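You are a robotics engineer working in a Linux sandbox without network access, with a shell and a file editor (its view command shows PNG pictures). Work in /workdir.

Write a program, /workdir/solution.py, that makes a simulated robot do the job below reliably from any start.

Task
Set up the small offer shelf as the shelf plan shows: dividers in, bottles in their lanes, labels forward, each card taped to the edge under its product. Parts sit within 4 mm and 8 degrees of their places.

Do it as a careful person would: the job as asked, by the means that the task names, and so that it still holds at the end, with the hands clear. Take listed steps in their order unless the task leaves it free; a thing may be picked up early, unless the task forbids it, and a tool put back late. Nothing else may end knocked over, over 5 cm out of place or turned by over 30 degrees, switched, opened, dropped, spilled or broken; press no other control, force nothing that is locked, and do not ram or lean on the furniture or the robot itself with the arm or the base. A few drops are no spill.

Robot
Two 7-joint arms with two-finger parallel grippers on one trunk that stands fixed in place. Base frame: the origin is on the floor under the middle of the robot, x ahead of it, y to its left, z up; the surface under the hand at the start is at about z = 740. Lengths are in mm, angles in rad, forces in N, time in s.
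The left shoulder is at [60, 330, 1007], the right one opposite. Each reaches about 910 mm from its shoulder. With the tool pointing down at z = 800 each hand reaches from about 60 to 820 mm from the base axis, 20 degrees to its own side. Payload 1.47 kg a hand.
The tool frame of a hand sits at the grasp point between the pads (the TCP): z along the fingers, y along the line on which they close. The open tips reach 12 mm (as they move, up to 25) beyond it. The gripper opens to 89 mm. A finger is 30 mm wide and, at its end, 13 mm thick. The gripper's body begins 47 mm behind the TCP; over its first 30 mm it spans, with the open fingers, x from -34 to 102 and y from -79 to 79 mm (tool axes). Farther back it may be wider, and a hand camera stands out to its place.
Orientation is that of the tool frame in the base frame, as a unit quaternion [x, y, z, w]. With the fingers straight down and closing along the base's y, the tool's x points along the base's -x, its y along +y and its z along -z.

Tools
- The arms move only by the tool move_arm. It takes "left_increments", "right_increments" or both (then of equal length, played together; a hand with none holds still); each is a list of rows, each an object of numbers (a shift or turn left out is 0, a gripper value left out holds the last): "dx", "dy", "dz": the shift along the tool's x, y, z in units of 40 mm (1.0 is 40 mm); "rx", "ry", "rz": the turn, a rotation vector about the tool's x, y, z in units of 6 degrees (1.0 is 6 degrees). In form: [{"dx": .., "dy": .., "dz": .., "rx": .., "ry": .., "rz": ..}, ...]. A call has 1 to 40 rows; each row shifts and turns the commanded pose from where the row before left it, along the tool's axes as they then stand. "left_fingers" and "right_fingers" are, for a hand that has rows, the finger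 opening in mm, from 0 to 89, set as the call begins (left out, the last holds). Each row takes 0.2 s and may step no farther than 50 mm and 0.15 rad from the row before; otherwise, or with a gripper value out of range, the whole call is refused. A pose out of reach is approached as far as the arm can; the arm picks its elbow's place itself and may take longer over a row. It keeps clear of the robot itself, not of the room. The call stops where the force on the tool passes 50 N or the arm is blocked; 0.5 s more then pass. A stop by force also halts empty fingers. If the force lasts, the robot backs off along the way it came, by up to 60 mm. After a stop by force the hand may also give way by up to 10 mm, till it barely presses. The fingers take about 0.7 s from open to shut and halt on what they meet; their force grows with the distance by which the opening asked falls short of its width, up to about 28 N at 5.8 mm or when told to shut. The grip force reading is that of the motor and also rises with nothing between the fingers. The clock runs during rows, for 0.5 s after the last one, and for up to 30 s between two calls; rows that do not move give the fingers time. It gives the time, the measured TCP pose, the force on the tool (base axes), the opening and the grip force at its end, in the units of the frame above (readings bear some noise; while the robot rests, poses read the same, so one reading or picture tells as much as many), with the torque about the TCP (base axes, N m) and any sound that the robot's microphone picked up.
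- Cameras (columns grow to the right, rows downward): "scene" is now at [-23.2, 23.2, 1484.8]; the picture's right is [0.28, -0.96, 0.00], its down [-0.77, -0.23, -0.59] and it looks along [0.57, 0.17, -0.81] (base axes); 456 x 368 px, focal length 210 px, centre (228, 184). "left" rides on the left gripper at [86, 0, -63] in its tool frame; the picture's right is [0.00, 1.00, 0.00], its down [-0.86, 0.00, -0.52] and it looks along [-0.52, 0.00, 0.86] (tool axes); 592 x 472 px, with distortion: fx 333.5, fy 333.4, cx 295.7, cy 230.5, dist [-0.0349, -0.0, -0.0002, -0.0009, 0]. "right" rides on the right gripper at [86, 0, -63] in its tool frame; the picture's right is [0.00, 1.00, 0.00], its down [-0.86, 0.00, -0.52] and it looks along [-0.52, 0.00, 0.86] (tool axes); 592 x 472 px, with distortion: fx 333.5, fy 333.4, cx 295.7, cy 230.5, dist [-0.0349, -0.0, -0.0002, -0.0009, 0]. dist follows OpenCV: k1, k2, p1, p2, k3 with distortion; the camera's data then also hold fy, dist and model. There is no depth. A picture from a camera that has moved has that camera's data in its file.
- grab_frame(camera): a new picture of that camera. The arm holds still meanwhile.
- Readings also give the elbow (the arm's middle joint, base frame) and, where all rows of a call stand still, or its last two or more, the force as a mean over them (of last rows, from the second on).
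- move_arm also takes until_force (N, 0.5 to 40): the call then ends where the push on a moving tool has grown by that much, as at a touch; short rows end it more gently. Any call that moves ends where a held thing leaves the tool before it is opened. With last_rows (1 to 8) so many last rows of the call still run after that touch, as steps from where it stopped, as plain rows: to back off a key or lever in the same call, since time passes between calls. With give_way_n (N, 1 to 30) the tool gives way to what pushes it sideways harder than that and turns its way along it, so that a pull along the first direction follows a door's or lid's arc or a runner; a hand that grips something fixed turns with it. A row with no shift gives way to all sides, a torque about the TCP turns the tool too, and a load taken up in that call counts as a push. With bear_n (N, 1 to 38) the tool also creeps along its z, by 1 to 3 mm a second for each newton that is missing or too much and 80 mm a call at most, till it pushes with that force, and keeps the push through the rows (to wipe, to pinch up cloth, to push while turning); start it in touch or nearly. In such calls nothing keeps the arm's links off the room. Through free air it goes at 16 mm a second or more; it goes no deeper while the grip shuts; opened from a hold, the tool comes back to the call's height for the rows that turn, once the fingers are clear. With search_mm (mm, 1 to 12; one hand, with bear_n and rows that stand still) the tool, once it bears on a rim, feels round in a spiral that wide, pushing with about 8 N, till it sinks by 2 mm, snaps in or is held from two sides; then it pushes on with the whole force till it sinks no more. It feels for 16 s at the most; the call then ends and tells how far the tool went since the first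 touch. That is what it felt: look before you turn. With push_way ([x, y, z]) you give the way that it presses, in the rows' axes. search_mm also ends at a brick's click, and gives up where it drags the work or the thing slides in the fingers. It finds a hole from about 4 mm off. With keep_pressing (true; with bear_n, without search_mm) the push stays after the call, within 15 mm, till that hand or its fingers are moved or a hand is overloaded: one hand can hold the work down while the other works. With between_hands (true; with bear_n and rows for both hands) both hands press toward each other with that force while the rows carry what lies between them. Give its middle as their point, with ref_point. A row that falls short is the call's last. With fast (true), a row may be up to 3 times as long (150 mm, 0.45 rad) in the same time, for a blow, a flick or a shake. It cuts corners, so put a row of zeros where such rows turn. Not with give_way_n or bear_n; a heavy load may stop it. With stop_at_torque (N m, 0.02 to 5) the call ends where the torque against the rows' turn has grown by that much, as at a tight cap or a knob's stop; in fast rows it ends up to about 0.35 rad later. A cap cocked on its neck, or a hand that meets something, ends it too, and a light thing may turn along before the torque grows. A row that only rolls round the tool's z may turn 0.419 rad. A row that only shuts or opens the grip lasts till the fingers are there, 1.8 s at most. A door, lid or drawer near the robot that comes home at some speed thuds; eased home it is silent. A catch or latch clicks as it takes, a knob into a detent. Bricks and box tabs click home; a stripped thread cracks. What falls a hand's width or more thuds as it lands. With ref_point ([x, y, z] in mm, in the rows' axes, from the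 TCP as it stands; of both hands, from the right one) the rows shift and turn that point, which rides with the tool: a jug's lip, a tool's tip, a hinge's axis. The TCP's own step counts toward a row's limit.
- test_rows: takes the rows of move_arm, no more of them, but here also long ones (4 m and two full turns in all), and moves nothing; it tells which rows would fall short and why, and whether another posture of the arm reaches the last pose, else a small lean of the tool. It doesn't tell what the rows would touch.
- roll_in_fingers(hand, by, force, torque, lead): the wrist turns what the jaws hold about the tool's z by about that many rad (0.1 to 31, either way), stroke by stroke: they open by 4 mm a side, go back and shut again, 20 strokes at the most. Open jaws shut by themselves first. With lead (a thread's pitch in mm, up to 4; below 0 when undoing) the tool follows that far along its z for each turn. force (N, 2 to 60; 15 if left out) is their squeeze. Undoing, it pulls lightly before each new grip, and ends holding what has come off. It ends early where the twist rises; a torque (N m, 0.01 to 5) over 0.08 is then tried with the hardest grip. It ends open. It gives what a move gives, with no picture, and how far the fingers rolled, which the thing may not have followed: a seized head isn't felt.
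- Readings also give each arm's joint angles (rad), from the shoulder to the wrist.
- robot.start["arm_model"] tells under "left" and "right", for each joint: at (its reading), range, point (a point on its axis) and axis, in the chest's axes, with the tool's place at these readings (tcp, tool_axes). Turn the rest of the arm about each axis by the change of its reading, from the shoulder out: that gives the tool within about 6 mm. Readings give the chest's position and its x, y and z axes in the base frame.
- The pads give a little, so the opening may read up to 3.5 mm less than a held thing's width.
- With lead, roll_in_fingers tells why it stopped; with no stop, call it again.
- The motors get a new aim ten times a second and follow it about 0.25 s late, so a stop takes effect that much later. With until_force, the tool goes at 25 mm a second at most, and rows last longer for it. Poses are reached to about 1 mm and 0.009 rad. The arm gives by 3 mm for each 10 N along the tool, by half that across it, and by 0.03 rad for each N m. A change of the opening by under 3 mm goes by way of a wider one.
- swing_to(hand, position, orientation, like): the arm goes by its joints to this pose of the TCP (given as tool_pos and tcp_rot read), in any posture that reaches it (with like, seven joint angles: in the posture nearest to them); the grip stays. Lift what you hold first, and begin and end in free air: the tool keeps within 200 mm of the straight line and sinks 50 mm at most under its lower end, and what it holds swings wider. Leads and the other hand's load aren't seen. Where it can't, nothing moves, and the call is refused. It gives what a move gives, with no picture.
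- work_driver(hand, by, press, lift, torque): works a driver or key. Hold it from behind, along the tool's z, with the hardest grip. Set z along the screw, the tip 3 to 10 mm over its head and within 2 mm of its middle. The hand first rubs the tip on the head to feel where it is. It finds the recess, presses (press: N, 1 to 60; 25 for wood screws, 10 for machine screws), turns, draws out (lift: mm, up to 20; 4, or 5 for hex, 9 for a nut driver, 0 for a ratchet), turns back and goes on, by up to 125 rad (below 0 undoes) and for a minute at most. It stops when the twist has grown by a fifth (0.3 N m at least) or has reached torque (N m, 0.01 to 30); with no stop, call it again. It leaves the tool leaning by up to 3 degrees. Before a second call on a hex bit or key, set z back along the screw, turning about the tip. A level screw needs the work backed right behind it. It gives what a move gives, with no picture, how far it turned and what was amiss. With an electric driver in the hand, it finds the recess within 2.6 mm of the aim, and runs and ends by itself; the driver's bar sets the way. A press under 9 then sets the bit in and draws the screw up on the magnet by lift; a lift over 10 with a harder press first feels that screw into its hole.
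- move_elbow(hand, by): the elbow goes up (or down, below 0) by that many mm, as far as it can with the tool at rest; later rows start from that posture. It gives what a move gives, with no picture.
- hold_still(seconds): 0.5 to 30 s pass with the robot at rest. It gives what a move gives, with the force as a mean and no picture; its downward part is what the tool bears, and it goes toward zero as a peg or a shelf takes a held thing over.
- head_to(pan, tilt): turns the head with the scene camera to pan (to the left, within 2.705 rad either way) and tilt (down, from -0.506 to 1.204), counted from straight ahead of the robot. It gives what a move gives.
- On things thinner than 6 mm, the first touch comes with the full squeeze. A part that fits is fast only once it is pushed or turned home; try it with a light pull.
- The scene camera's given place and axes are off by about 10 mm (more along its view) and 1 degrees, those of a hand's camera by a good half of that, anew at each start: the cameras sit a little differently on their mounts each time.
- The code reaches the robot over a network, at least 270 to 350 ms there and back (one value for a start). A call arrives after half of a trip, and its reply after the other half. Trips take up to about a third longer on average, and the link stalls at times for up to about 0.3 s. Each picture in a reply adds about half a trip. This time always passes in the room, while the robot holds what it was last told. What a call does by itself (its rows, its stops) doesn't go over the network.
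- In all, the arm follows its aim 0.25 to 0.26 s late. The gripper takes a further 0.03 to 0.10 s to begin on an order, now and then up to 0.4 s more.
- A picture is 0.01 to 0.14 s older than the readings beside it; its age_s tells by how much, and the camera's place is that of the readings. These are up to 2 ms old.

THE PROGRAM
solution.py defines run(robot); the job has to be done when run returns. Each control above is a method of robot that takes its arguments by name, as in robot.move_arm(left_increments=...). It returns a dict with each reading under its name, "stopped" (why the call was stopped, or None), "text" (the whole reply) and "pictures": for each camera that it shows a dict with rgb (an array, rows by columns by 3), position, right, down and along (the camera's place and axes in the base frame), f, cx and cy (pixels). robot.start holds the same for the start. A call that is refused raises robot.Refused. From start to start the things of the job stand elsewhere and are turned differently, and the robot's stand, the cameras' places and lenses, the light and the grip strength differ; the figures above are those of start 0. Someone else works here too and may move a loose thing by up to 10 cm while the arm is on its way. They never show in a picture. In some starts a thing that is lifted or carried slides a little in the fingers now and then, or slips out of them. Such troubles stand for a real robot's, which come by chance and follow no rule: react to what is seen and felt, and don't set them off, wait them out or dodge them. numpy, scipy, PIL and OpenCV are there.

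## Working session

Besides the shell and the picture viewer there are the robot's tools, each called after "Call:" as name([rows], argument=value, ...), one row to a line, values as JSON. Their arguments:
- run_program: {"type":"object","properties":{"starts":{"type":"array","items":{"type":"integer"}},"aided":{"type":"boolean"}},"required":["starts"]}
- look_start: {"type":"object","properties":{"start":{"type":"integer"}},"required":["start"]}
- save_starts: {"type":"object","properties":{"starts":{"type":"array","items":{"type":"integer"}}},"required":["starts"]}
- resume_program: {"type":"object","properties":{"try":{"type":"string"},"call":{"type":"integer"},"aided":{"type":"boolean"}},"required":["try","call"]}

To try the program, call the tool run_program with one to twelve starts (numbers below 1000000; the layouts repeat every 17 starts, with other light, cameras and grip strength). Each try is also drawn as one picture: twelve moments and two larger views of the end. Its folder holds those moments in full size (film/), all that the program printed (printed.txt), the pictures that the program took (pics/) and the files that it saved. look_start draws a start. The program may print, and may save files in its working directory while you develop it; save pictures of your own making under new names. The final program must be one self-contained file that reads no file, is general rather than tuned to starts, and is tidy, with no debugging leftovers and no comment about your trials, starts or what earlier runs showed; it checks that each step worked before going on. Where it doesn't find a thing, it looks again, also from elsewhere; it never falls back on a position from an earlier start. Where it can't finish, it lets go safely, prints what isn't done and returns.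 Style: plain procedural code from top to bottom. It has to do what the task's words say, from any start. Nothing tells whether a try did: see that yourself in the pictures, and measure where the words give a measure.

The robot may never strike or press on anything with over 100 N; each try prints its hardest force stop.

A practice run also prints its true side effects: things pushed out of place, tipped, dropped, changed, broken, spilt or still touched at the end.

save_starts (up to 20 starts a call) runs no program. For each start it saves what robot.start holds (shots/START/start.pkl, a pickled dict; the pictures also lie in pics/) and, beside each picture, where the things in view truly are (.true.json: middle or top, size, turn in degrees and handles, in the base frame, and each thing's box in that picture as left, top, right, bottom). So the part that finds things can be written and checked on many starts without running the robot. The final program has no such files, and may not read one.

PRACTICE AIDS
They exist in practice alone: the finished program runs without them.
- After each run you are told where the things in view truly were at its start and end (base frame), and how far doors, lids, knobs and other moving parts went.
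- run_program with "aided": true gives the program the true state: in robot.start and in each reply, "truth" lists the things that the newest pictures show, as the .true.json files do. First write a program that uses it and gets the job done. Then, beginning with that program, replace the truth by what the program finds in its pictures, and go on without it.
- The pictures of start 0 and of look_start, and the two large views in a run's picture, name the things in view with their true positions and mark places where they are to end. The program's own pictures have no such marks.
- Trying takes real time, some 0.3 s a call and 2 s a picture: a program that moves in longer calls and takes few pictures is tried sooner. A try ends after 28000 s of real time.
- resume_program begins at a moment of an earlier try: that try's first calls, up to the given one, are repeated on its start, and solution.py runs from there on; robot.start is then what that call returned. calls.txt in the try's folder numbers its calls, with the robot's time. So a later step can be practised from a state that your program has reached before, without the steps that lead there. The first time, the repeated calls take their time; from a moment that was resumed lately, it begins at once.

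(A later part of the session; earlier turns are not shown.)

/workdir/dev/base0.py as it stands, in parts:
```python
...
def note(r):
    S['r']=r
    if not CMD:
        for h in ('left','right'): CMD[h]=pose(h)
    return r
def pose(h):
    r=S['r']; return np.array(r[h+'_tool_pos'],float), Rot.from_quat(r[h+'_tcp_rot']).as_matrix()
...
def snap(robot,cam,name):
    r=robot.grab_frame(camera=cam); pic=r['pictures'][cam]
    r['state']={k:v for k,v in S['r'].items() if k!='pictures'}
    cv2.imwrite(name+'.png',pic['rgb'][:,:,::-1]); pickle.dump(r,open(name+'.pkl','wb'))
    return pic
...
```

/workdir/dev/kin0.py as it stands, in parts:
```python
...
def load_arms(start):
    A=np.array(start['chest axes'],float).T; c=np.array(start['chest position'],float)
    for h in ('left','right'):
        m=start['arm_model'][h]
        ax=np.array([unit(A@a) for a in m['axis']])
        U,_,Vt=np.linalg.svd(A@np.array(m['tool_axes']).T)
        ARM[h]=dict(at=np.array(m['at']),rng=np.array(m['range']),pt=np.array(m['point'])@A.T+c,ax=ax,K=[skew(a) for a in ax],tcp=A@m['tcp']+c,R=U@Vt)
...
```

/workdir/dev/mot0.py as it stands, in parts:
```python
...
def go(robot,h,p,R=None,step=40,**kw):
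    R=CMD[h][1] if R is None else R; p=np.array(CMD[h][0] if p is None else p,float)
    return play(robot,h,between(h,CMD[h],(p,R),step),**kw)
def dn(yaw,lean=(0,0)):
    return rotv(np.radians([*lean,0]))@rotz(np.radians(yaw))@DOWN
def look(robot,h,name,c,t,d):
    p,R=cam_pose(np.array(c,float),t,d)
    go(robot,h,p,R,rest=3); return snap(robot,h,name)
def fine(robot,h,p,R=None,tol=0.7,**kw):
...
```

View /workdir/pics/a.png

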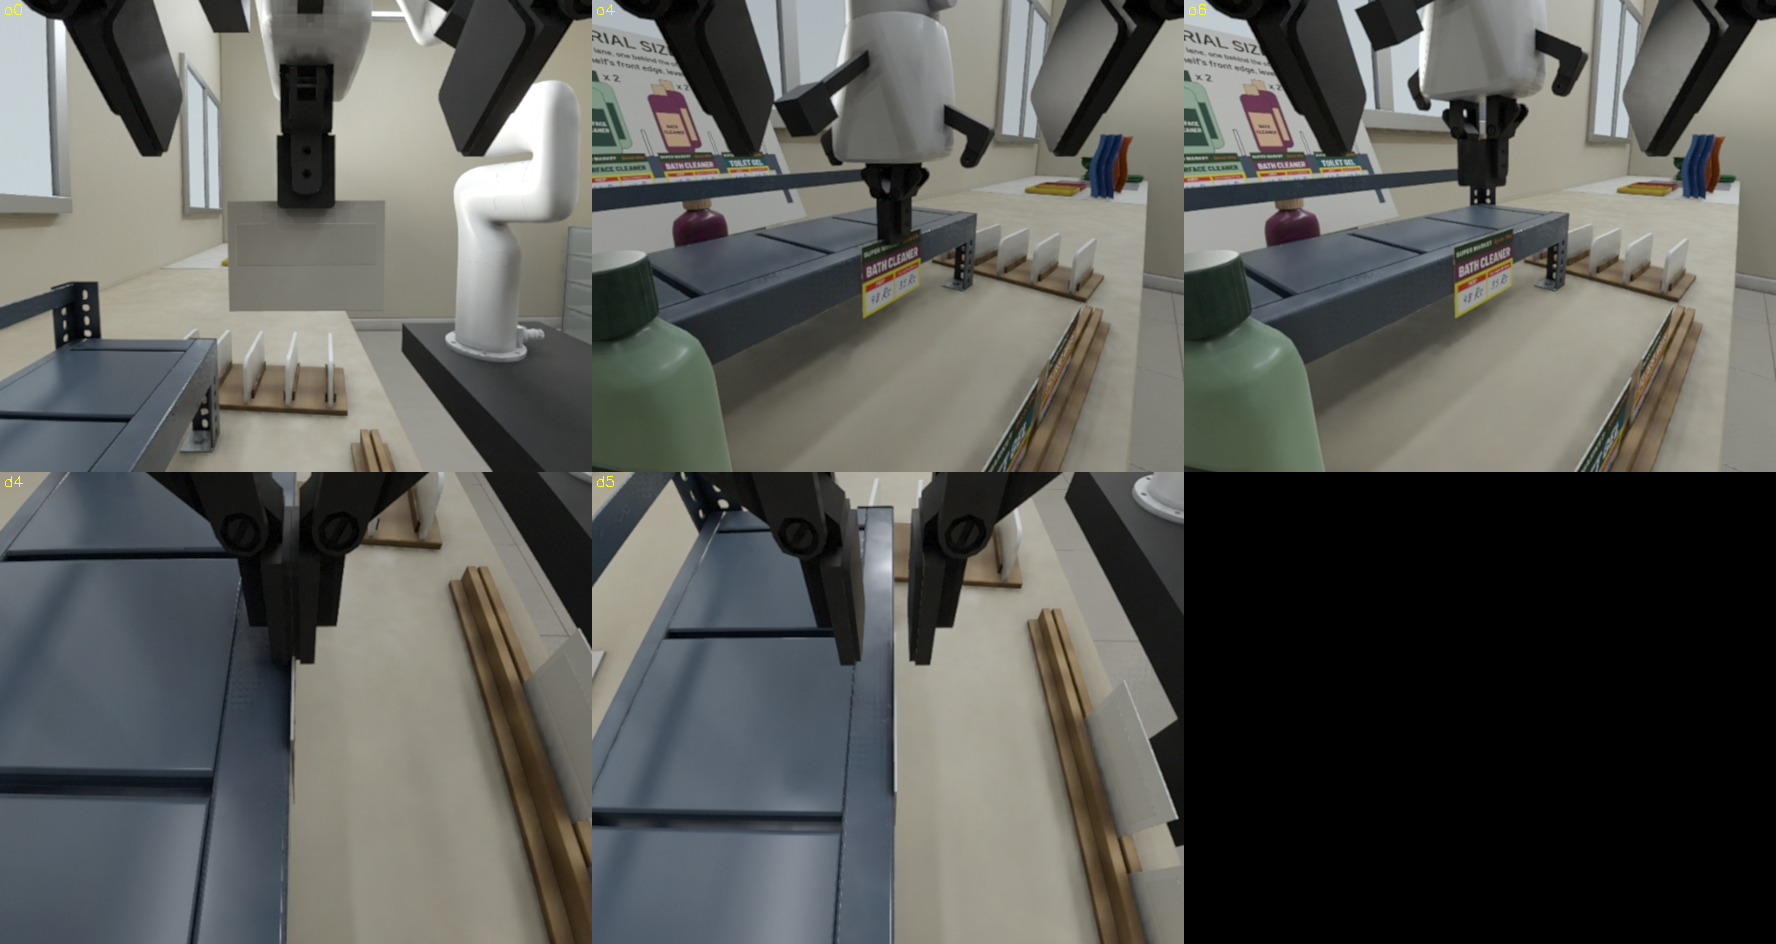

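```bash
cd /workdir && cat > dev/x1.py <<'E'
def run(robot):
    note(robot.start); load_arms(robot.start)
    h='right'
    go(robot,'left',[330,400,1100],dn(90))
    # sideways touch of the gripper on the back rail (front face at x=618, z 885..903)
    for w,tz in ((0,960),):
        pass
    go(robot,h,[400,-100,1100],dn(90),fingers=0)
    # touch the shelf's front face (x=471, z 810..844) with the knuckle / body
    go(robot,h,[375,40,900],dn(90))
    go(robot,h,[375,40,772],step=20)
    snap(robot,'scene','s0')
    go(robot,h,[450,40,772],step=3,until_force=4)
    print('TOUCH closed',pose(h)[0])
    go(robot,h,[375,40,772])
    go(robot,h,[375,40,1000])
    go(robot,h,[400,-100,1100],dn(90),fingers=89)
    h='left'
    look(robot,'right','o',[400,-20,1030],[400,170,1000],[0,0,1])
    for k,(x,y,yaw) in enumerate([(431,301,-151),(501,426,168),(530,536,-27),(654,454,163)]):
        go(robot,h,[x,y,1000],dn(0),fingers=50)
        snap(robot,h,'b%d_a'%k)
        fine(robot,h,[x,y,896],step=20)
        go(robot,h,None,fingers=0,rest=5)
        snap(robot,h,'b%d_b'%k)
        z=CMD[h][0].copy()
        r=go(robot,h,z+[0,0,185],step=25,rest=4); print(r['left_mean force'])
        snap(robot,h,'b%d_c'%k)
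        for a in (-90,-45,0,45,90,135):
            go(robot,h,[400,190,1081],dn(a)); snap(robot,'right','b%d_%03d'%(k,a+90))
        go(robot,h,z+[0,0,185],dn(0))
        go(robot,h,z+[0,0,8],step=25)
        go(robot,h,z-[0,0,5],step=2,until_force=3)
        go(robot,h,None,fingers=50,rest=5)
        go(robot,h,z+[0,0,104])
E
cat dev/base0.py dev/kin0.py dev/mot0.py dev/x1.py > solution.py
```

```text
(no output)
```

Call:
run_program(starts=[0])

```text
start 0: the program ran to its end; ended at 251 s after 119 calls; force stops 0; side effects: none; picture: runs/012_start0/film.png
truly, at the start (base frame, mm): shelf divider middle [344.0, -190.0, 775.0], turned -5.0 degrees; shelf divider middle [393.0, -194.0, 775.0], turned -5.0 degrees; shelf divider middle [443.0, -199.0, 775.0], turned -5.0 degrees; shelf divider middle [493.0, -203.0, 775.0], turned -5.0 degrees; shelf divider middle [543.0, -207.0, 775.0], turned -5.0 degrees; small floor wash bottle middle [776.0, 468.0, 816.0], turned -133.0 degrees; small floor wash bottle middle [654.0, 454.0, 816.0], turned 163.0 degrees; small surface cleaner bottle middle [698.0, 539.0, 816.0], turned -15.0 degrees; small surface cleaner bottle middle [431.0, 301.0, 816.0], turned -151.0 degrees; small bath cleaner bottle middle [664.0, 173.0, 816.0], turned 113.0 degrees; small bath cleaner bottle middle [501.0, 426.0, 816.0], turned 168.0 degrees; small toilet gel bottle middle [419.0, 544.0, 816.0], turned 44.0 degrees; small toilet gel bottle middle [530.0, 536.0, 816.0], turned -27.0 degrees; floor wash card middle [321.0, 88.0, 778.0], turned -92.0 degrees; surface cleaner card middle [328.0, 311.0, 778.0], turned -92.0 degrees; bath cleaner card middle [317.0, -24.0, 778.0], turned -92.0 degrees
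truly, at the end (base frame, mm): shelf divider middle [344.0, -190.0, 775.0], turned -5.0 degrees; shelf divider middle [393.0, -194.0, 775.0], turned -5.0 degrees; shelf divider middle [443.0, -199.0, 775.0], turned -5.0 degrees; shelf divider middle [493.0, -203.0, 775.0], turned -5.0 degrees; shelf divider middle [543.0, -207.0, 775.0], turned -5.0 degrees; small floor wash bottle middle [776.0, 468.0, 816.0], turned -133.0 degrees; small floor wash bottle middle [654.0, 454.0, 816.0], turned 163.0 degrees; small surface cleaner bottle middle [698.0, 539.0, 816.0], turned -15.0 degrees; small surface cleaner bottle middle [431.0, 302.0, 816.0], turned -151.0 degrees; small bath cleaner bottle middle [664.0, 173.0, 816.0], turned 113.0 degrees; small bath cleaner bottle middle [502.0, 427.0, 816.0], turned 168.0 degrees; small toilet gel bottle middle [419.0, 544.0, 816.0], turned 44.0 degrees; small toilet gel bottle middle [531.0, 536.0, 816.0], turned -26.0 degrees; floor wash card middle [321.0, 88.0, 778.0], turned -92.0 degrees; surface cleaner card middle [328.0, 311.0, 778.0], turned -92.0 degrees; bath cleaner card middle [317.0, -24.0, 778.0], turned -92.0 degrees
]
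l [655.4 453.2 895.4] err [-0.7  1.3  0.3] rot [ 0.3  0.  -0.2] F [-0.1, 0.1, -0.1] w 26.4 28.1 None t 210.4 [] q [-0.5, 0.56, 0.38, 1.53, -0.23, 1.1, -0.07] dq 0.01
l [ 655.4  453.2 1080.4] err [-1.5  1.1 -2.4] rot [ 0.3  0.  -0.2] F [-0.1, 0.9, -2.7] w 26.4 27.6 None t 214.4 [] q [-0.43, 0.54, 0.38, 1.02, -0.2, 1.62, -0.11] dq 0.03
[-0.13, 0.07, -1.89]
l [ 400.  190. 1081.] err [-3.3  1.1 -0.7] rot [ 0.2 -0.1  0.1] F [0.4, -0.2, -2.8] w 26.4 27.8 None t 218.9 [] q [-0.28, -0.46, 0.53, 2.09, 0.22, 1.46, -1.4] dq 0.02
l [ 400.  190. 1081.] err [-1.1  1.3 -1.4] rot [ 0.2  0.2 -0. ] F [-0.9, -0.1, -2.6] w 26.4 27.4 None t 222.2 [] q [-0.46, -0.5, 0.65, 2.08, 0.3, 1.48, -0.69] dq 0.01
l [ 400.  190. 1081.] err [-2.   0.3 -1. ] rot [ 0.   0.1 -0.1] F [-0.3, -0.3, -1.9] w 26.4 28.3 None t 225.6 [] q [-0.66, -0.6, 0.77, 2.07, 0.4, 1.53, -0.0] dq 0.02
l [ 400.  190. 1081.] err [-1.5 -0.4 -1.6] rot [ 0.2  0.2 -0.2] F [0.5, -0.1, -2.8] w 26.4 27.7 None t 228.9 [] q [-0.84, -0.7, 0.86, 2.06, 0.51, 1.59, 0.67] dq 0.01
l [ 400.  190. 1081.] err [-0.9 -0.4 -2.6] rot [ 0.1  0.1 -0.3] F [0.8, -0.1, -2.0] w 26.4 27.7 None t 232.2 [] q [-1.03, -0.86, 0.91, 2.04, 0.65, 1.7, 1.32] dq 0.01
l [ 400.  190. 1081.] err [-1.   0.4 -1.8] rot [0.2 0.2 0.1] F [0.3, 0.0, -2.7] w 26.4 27.5 None t 235.5 [] q [-1.19, -1.01, 0.91, 2.02, 0.76, 1.82, 2.0] dq 0.01
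l [ 655.4  453.2 1080.4] err [-0.5  1.8 -0.6] rot [ 0.3  0.  -0.2] F [-0.3, -1.0, -1.9] w 26.4 28.3 None t 241.2 [] q [-2.84, -0.69, 2.17, 0.97, 0.55, 1.7, -0.46] dq 0.05
l [655.4 453.2 903.4] err [-1.6  2.4 -0.7] rot [ 0.3  0.  -0.2] F [1.0, -0.2, -1.9] w 26.4 27.9 None t 244.1 [] q [-2.68, -0.73, 2.2, 1.5, 0.6, 1.22, -0.56] dq 0.01
l [655.4 453.2 890.4] err [-1.1  1.1  5.3] rot [ 0.3  0.  -0.2] F [-0.1, -0.9, -1.6] w 26.4 28.4 stopped in row 6 (left hand): the force on the tool changed by as much as was asked; the commanded pose now lies on the row's line, as far along as the tool got t 246.2 ["stopped in row 6 (left hand): the force on the tool changed by as much as was asked; the commanded pose now lies on the row's line, as far along as the tool got"] q [-2.67, -0.74, 2.21, 1.5, 0.61, 1.21, -0.56] dq 0.01
l [654.3 454.3 895.7] err [ 0.4 -0.6  0.2] rot [-0.  0. -0.] F [0.0, -0.4, -0.3] w 49.7 0.1 None t 248.8 [] q [-2.67, -0.74, 2.21, 1.5, 0.61, 1.21, -0.56] dq 0.00
l [655.4 453.2 999.4] err [-2.3 -0.8 -0.6] rot [-0. -0.  0.] F [0.3, -0.3, 0.2] w 49.7 0.2 None t 250.7 [] q [-2.69, -0.68, 2.13, 1.3, 0.56, 1.46, -0.52] dq 0.03
```

```bash
cd /workdir; cut -c1-230 runs/012_start0/printed.txt | head -8; grep -E "w 2[0-9]\.|w 3[0-9]" runs/012_start0/printed.txt | grep -o "w [0-9.]*" | uniq -c; cd runs/012_start0; python3 - <<'E'
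import cv2,numpy as np
rows=[]
for k in range(4):
    r=[cv2.imread('b%d_%03d.png'%(k,a))[::-1,::-1][60:400,226:366] for a in range(0,226,45)]
    r+=[cv2.resize(cv2.imread('b%d_%s.png'%(k,a))[100:440,150:450],(300,340)) for a in 'abc']
    rows.append(np.hstack(r))
im=np.vstack(rows); cv2.imwrite('/workdir/pics/a.png',np.clip(255*(im/255.)**0.75,0,255).astype(np.uint8))
E
```

```text
l [ 330.  400. 1100.] err [ 0.4  0.9 -1.1] rot [0.  0.2 0. ] F [-0.4, -0.4, -0.1] w 89.0 0.0 None t 8.6 [] q [-0.4, -0.67, 0.1, 2.24, 0.06, 1.57, 1.24] dq 0.01
r [ 400. -100. 1100.] err [-0.7 -0.4 -0.2] rot [0. 0. 0.] F [-0.3, -0.2, 0.0] w 0.0 22.9 None t 12.5 [] q [0.33, -0.24, 0.23, 1.9, 0.05, 1.47, -1.02] dq 0.01
r [375.  40. 900.] err [0.7 0.1 0.4] rot [0. 0. 0.] F [0.7, 0.3, 1.0] w 0.0 22.7 None t 15.3 [] q [0.46, 0.14, 0.41, 2.09, -0.07, 0.93, -0.65] dq 0.01
r [375.  40. 772.] err [ 0.7  1.4 -2.3] rot [0. 0. 0.] F [0.2, -0.2, -0.7] w 0.0 23.1 None t 18.0 [] q [0.52, 0.41, 0.35, 2.17, -0.24, 0.6, -0.53] dq 0.01
r [450.  40. 772.] err [-29.8  -0.2  -1. ] rot [-0.  -0.2  0. ] F [-1.5, -0.3, -0.6] w 0.0 22.9 stopped in row 17 (right hand): the force on the tool changed by as much as was asked; the commanded pose now lies on the row's line, 
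TOUCH closed [420.2  39.8 771. ]
r [375.  40. 772.] err [-1.7  0.2 -1.3] rot [-0. -0.  0.] F [0.1, -0.3, -0.3] w 0.0 22.2 None t 24.6 [] q [0.51, 0.4, 0.35, 2.18, -0.24, 0.6, -0.53] dq 0.00
r [ 375.   40. 1000.] err [-0.5  0.6  0.9] rot [-0.   0.2  0. ] F [-0.1, -0.3, -0.3] w 0.0 22.7 None t 27.1 [] q [0.44, 0.04, 0.44, 1.9, -0.02, 1.2, -0.69] dq 0.00
     11 w 26.8
      1 w 7
      1 w 
      1 w 7
      1 w 
     11 w 26.1
      1 w 6
      1 w 
      1 w 6
      1 w 
     11 w 26.8
      1 w 7
      1 w 
      1 w 7
      1 w 
     11 w 26.4
      1 w 6
      1 w 
      1 w 6
      1 w 
```

View /workdir/pics/a.png

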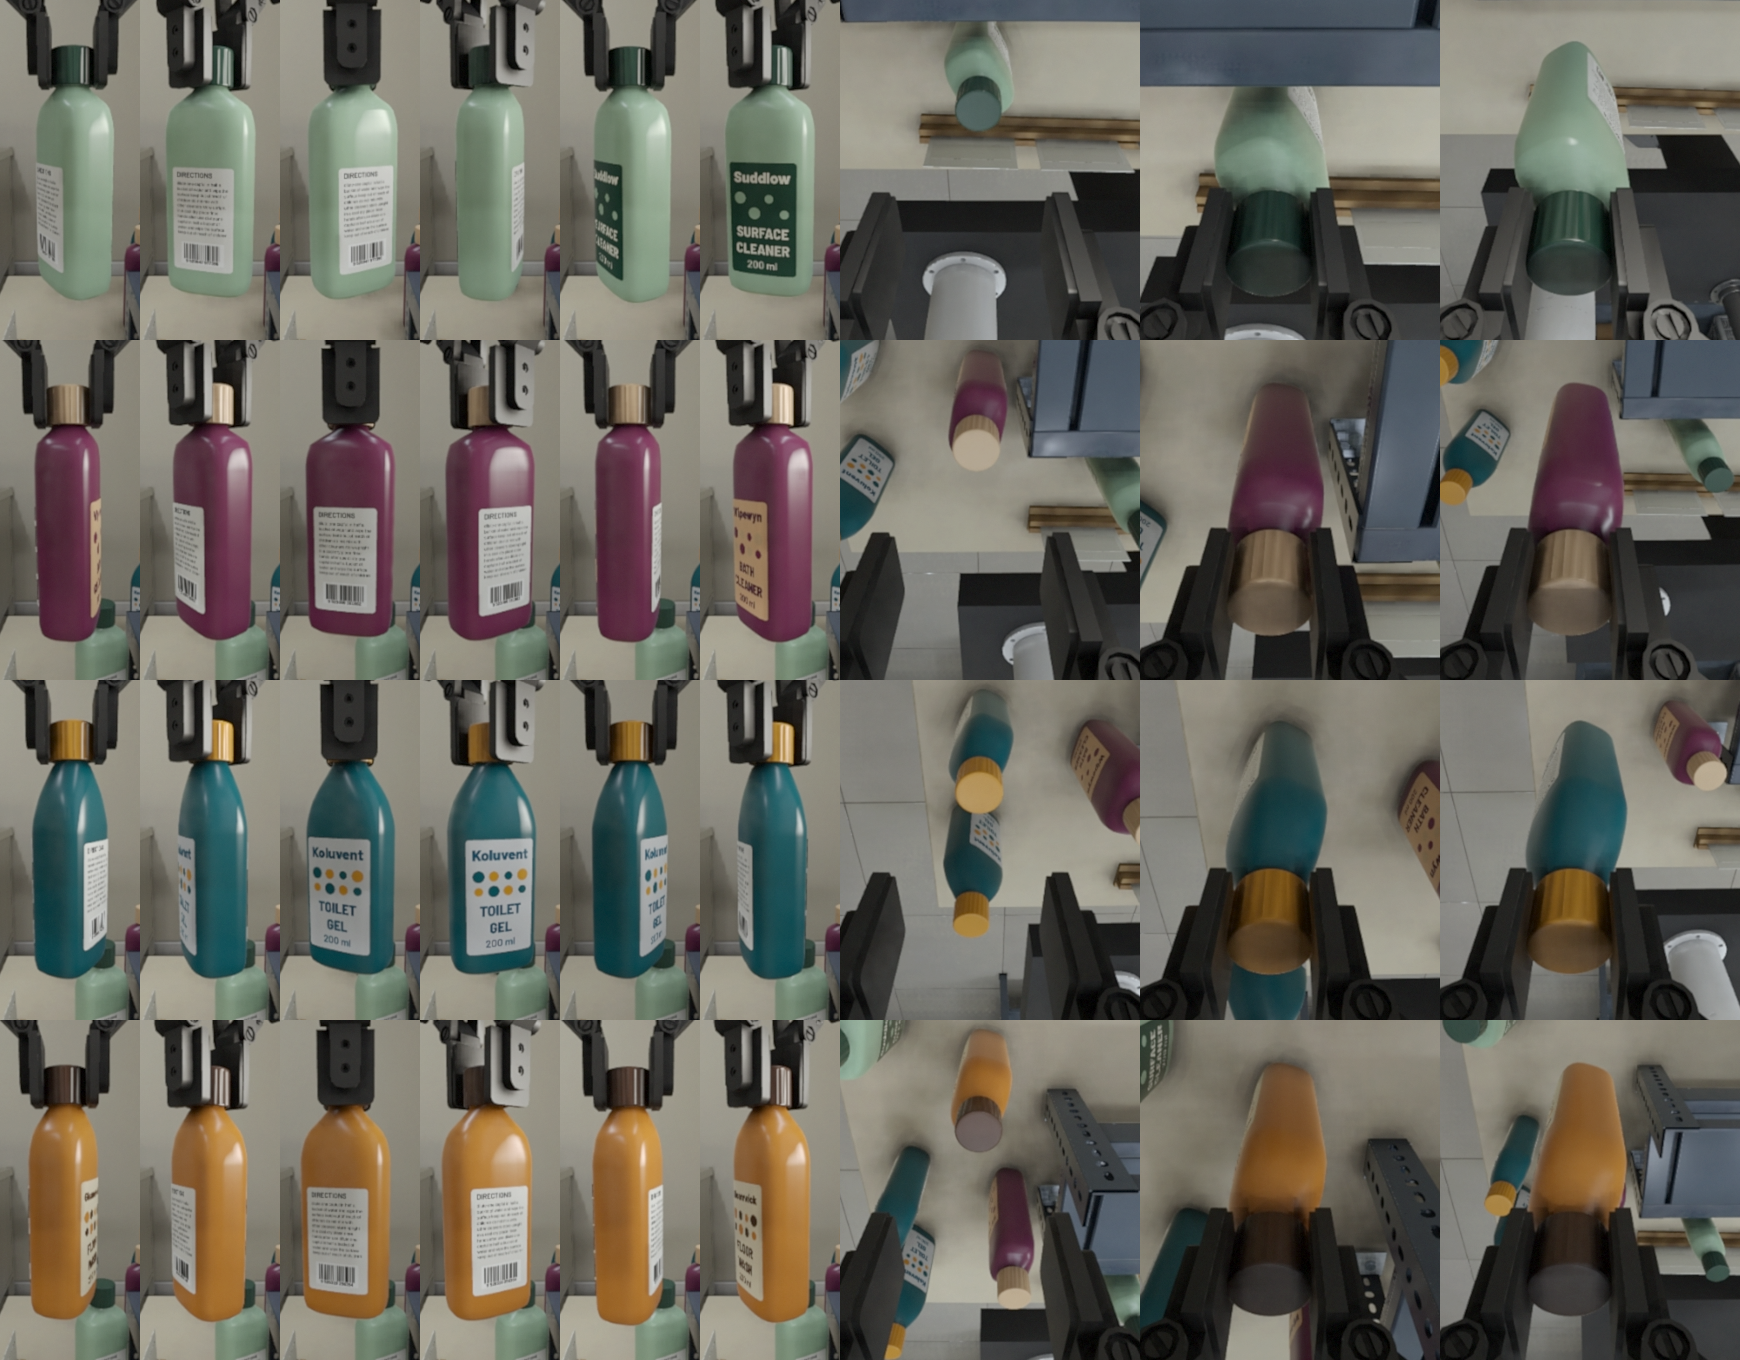

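```bash
cd /workdir; cat > dev/t3.py <<'E'
exec(open('dev/base0.py').read()); exec(open('dev/cam0.py').read())
import json
ims=[]
for s in range(17):
    d=pickle.load(open(f'shots/{s}/start.pkl','rb'))
    ims.append(cv2.resize(d['pictures']['left']['rgb'][::-1,::-1,::-1],(296,236),interpolation=cv2.INTER_AREA))
    ims.append(cv2.resize(d['pictures']['right']['rgb'][::-1,::-1,::-1],(296,236),interpolation=cv2.INTER_AREA))
    print(s,[(round(p['f']),round(p['cx']),round(p['cy']),p.get('dist',[0])[0],p['rgb'].shape[:2]) for p in d['pictures'].values()])
ims+= [ims[0]*0]*2
cv2.imwrite('pics/a.png',np.vstack([np.hstack(ims[i:i+6]) for i in range(0,36,6)]))
E
python3 dev/t3.py
```

```text
0 [(210, 228, 184, 0, (368, 456)), (334, 296, 230, np.float64(-0.0349), (472, 592)), (334, 296, 230, np.float64(-0.0349), (472, 592))]
1 [(190, 228, 184, 0, (368, 456)), (334, 296, 230, np.float64(-0.0349), (472, 592)), (334, 296, 230, np.float64(-0.0349), (472, 592))]
2 [(215, 228, 184, 0, (368, 456)), (334, 296, 230, np.float64(-0.0349), (472, 592)), (334, 296, 230, np.float64(-0.0349), (472, 592))]
3 [(231, 228, 184, 0, (368, 456)), (334, 296, 230, np.float64(-0.0349), (472, 592)), (334, 296, 230, np.float64(-0.0349), (472, 592))]
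4 [(227, 228, 184, 0, (368, 456)), (334, 296, 230, np.float64(-0.0349), (472, 592)), (334, 296, 230, np.float64(-0.0349), (472, 592))]
5 [(191, 228, 184, 0, (368, 456)), (334, 296, 230, np.float64(-0.0349), (472, 592)), (334, 296, 230, np.float64(-0.0349), (472, 592))]
6 [(172, 228, 184, 0, (368, 456)), (334, 296, 230, np.float64(-0.0349), (472, 592)), (334, 296, 230, np.float64(-0.0349), (472, 592))]
7 [(186, 228, 184, 0, (368, 456)), (334, 296, 230, np.float64(-0.0349), (472, 592)), (334, 296, 230, np.float64(-0.0349), (472, 592))]
8 [(232, 228, 184, 0, (368, 456)), (334, 296, 230, np.float64(-0.0349), (472, 592)), (334, 296, 230, np.float64(-0.0349), (472, 592))]
9 [(231, 228, 184, 0, (368, 456)), (334, 296, 230, np.float64(-0.0349), (472, 592)), (334, 296, 230, np.float64(-0.0349), (472, 592))]
10 [(233, 228, 184, 0, (368, 456)), (334, 296, 230, np.float64(-0.0349), (472, 592)), (334, 296, 230, np.float64(-0.0349), (472, 592))]
11 [(206, 228, 184, 0, (368, 456)), (334, 296, 230, np.float64(-0.0349), (472, 592)), (334, 296, 230, np.float64(-0.0349), (472, 592))]
12 [(204, 228, 184, 0, (368, 456)), (334, 296, 230, np.float64(-0.0349), (472, 592)), (334, 296, 230, np.float64(-0.0349), (472, 592))]
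13 [(178, 228, 184, 0, (368, 456)), (334, 296, 230, np.float64(-0.0349), (472, 592)), (334, 296, 230, np.float64(-0.0349), (472, 592))]
14 [(181, 228, 184, 0, (368, 456)), (334, 296, 230, np.float64(-0.0349), (472, 592)), (334, 296, 230, np.float64(-0.0349), (472, 592))]
15 [(188, 228, 184, 0, (368, 456)), (334, 296, 230, np.float64(-0.0349), (472, 592)), (334, 296, 230, np.float64(-0.0349), (472, 592))]
16 [(203, 228, 184, 0, (368, 456)), (334, 296, 230, np.float64(-0.0349), (472, 592)), (334, 296, 230, np.float64(-0.0349), (472, 592))]
```

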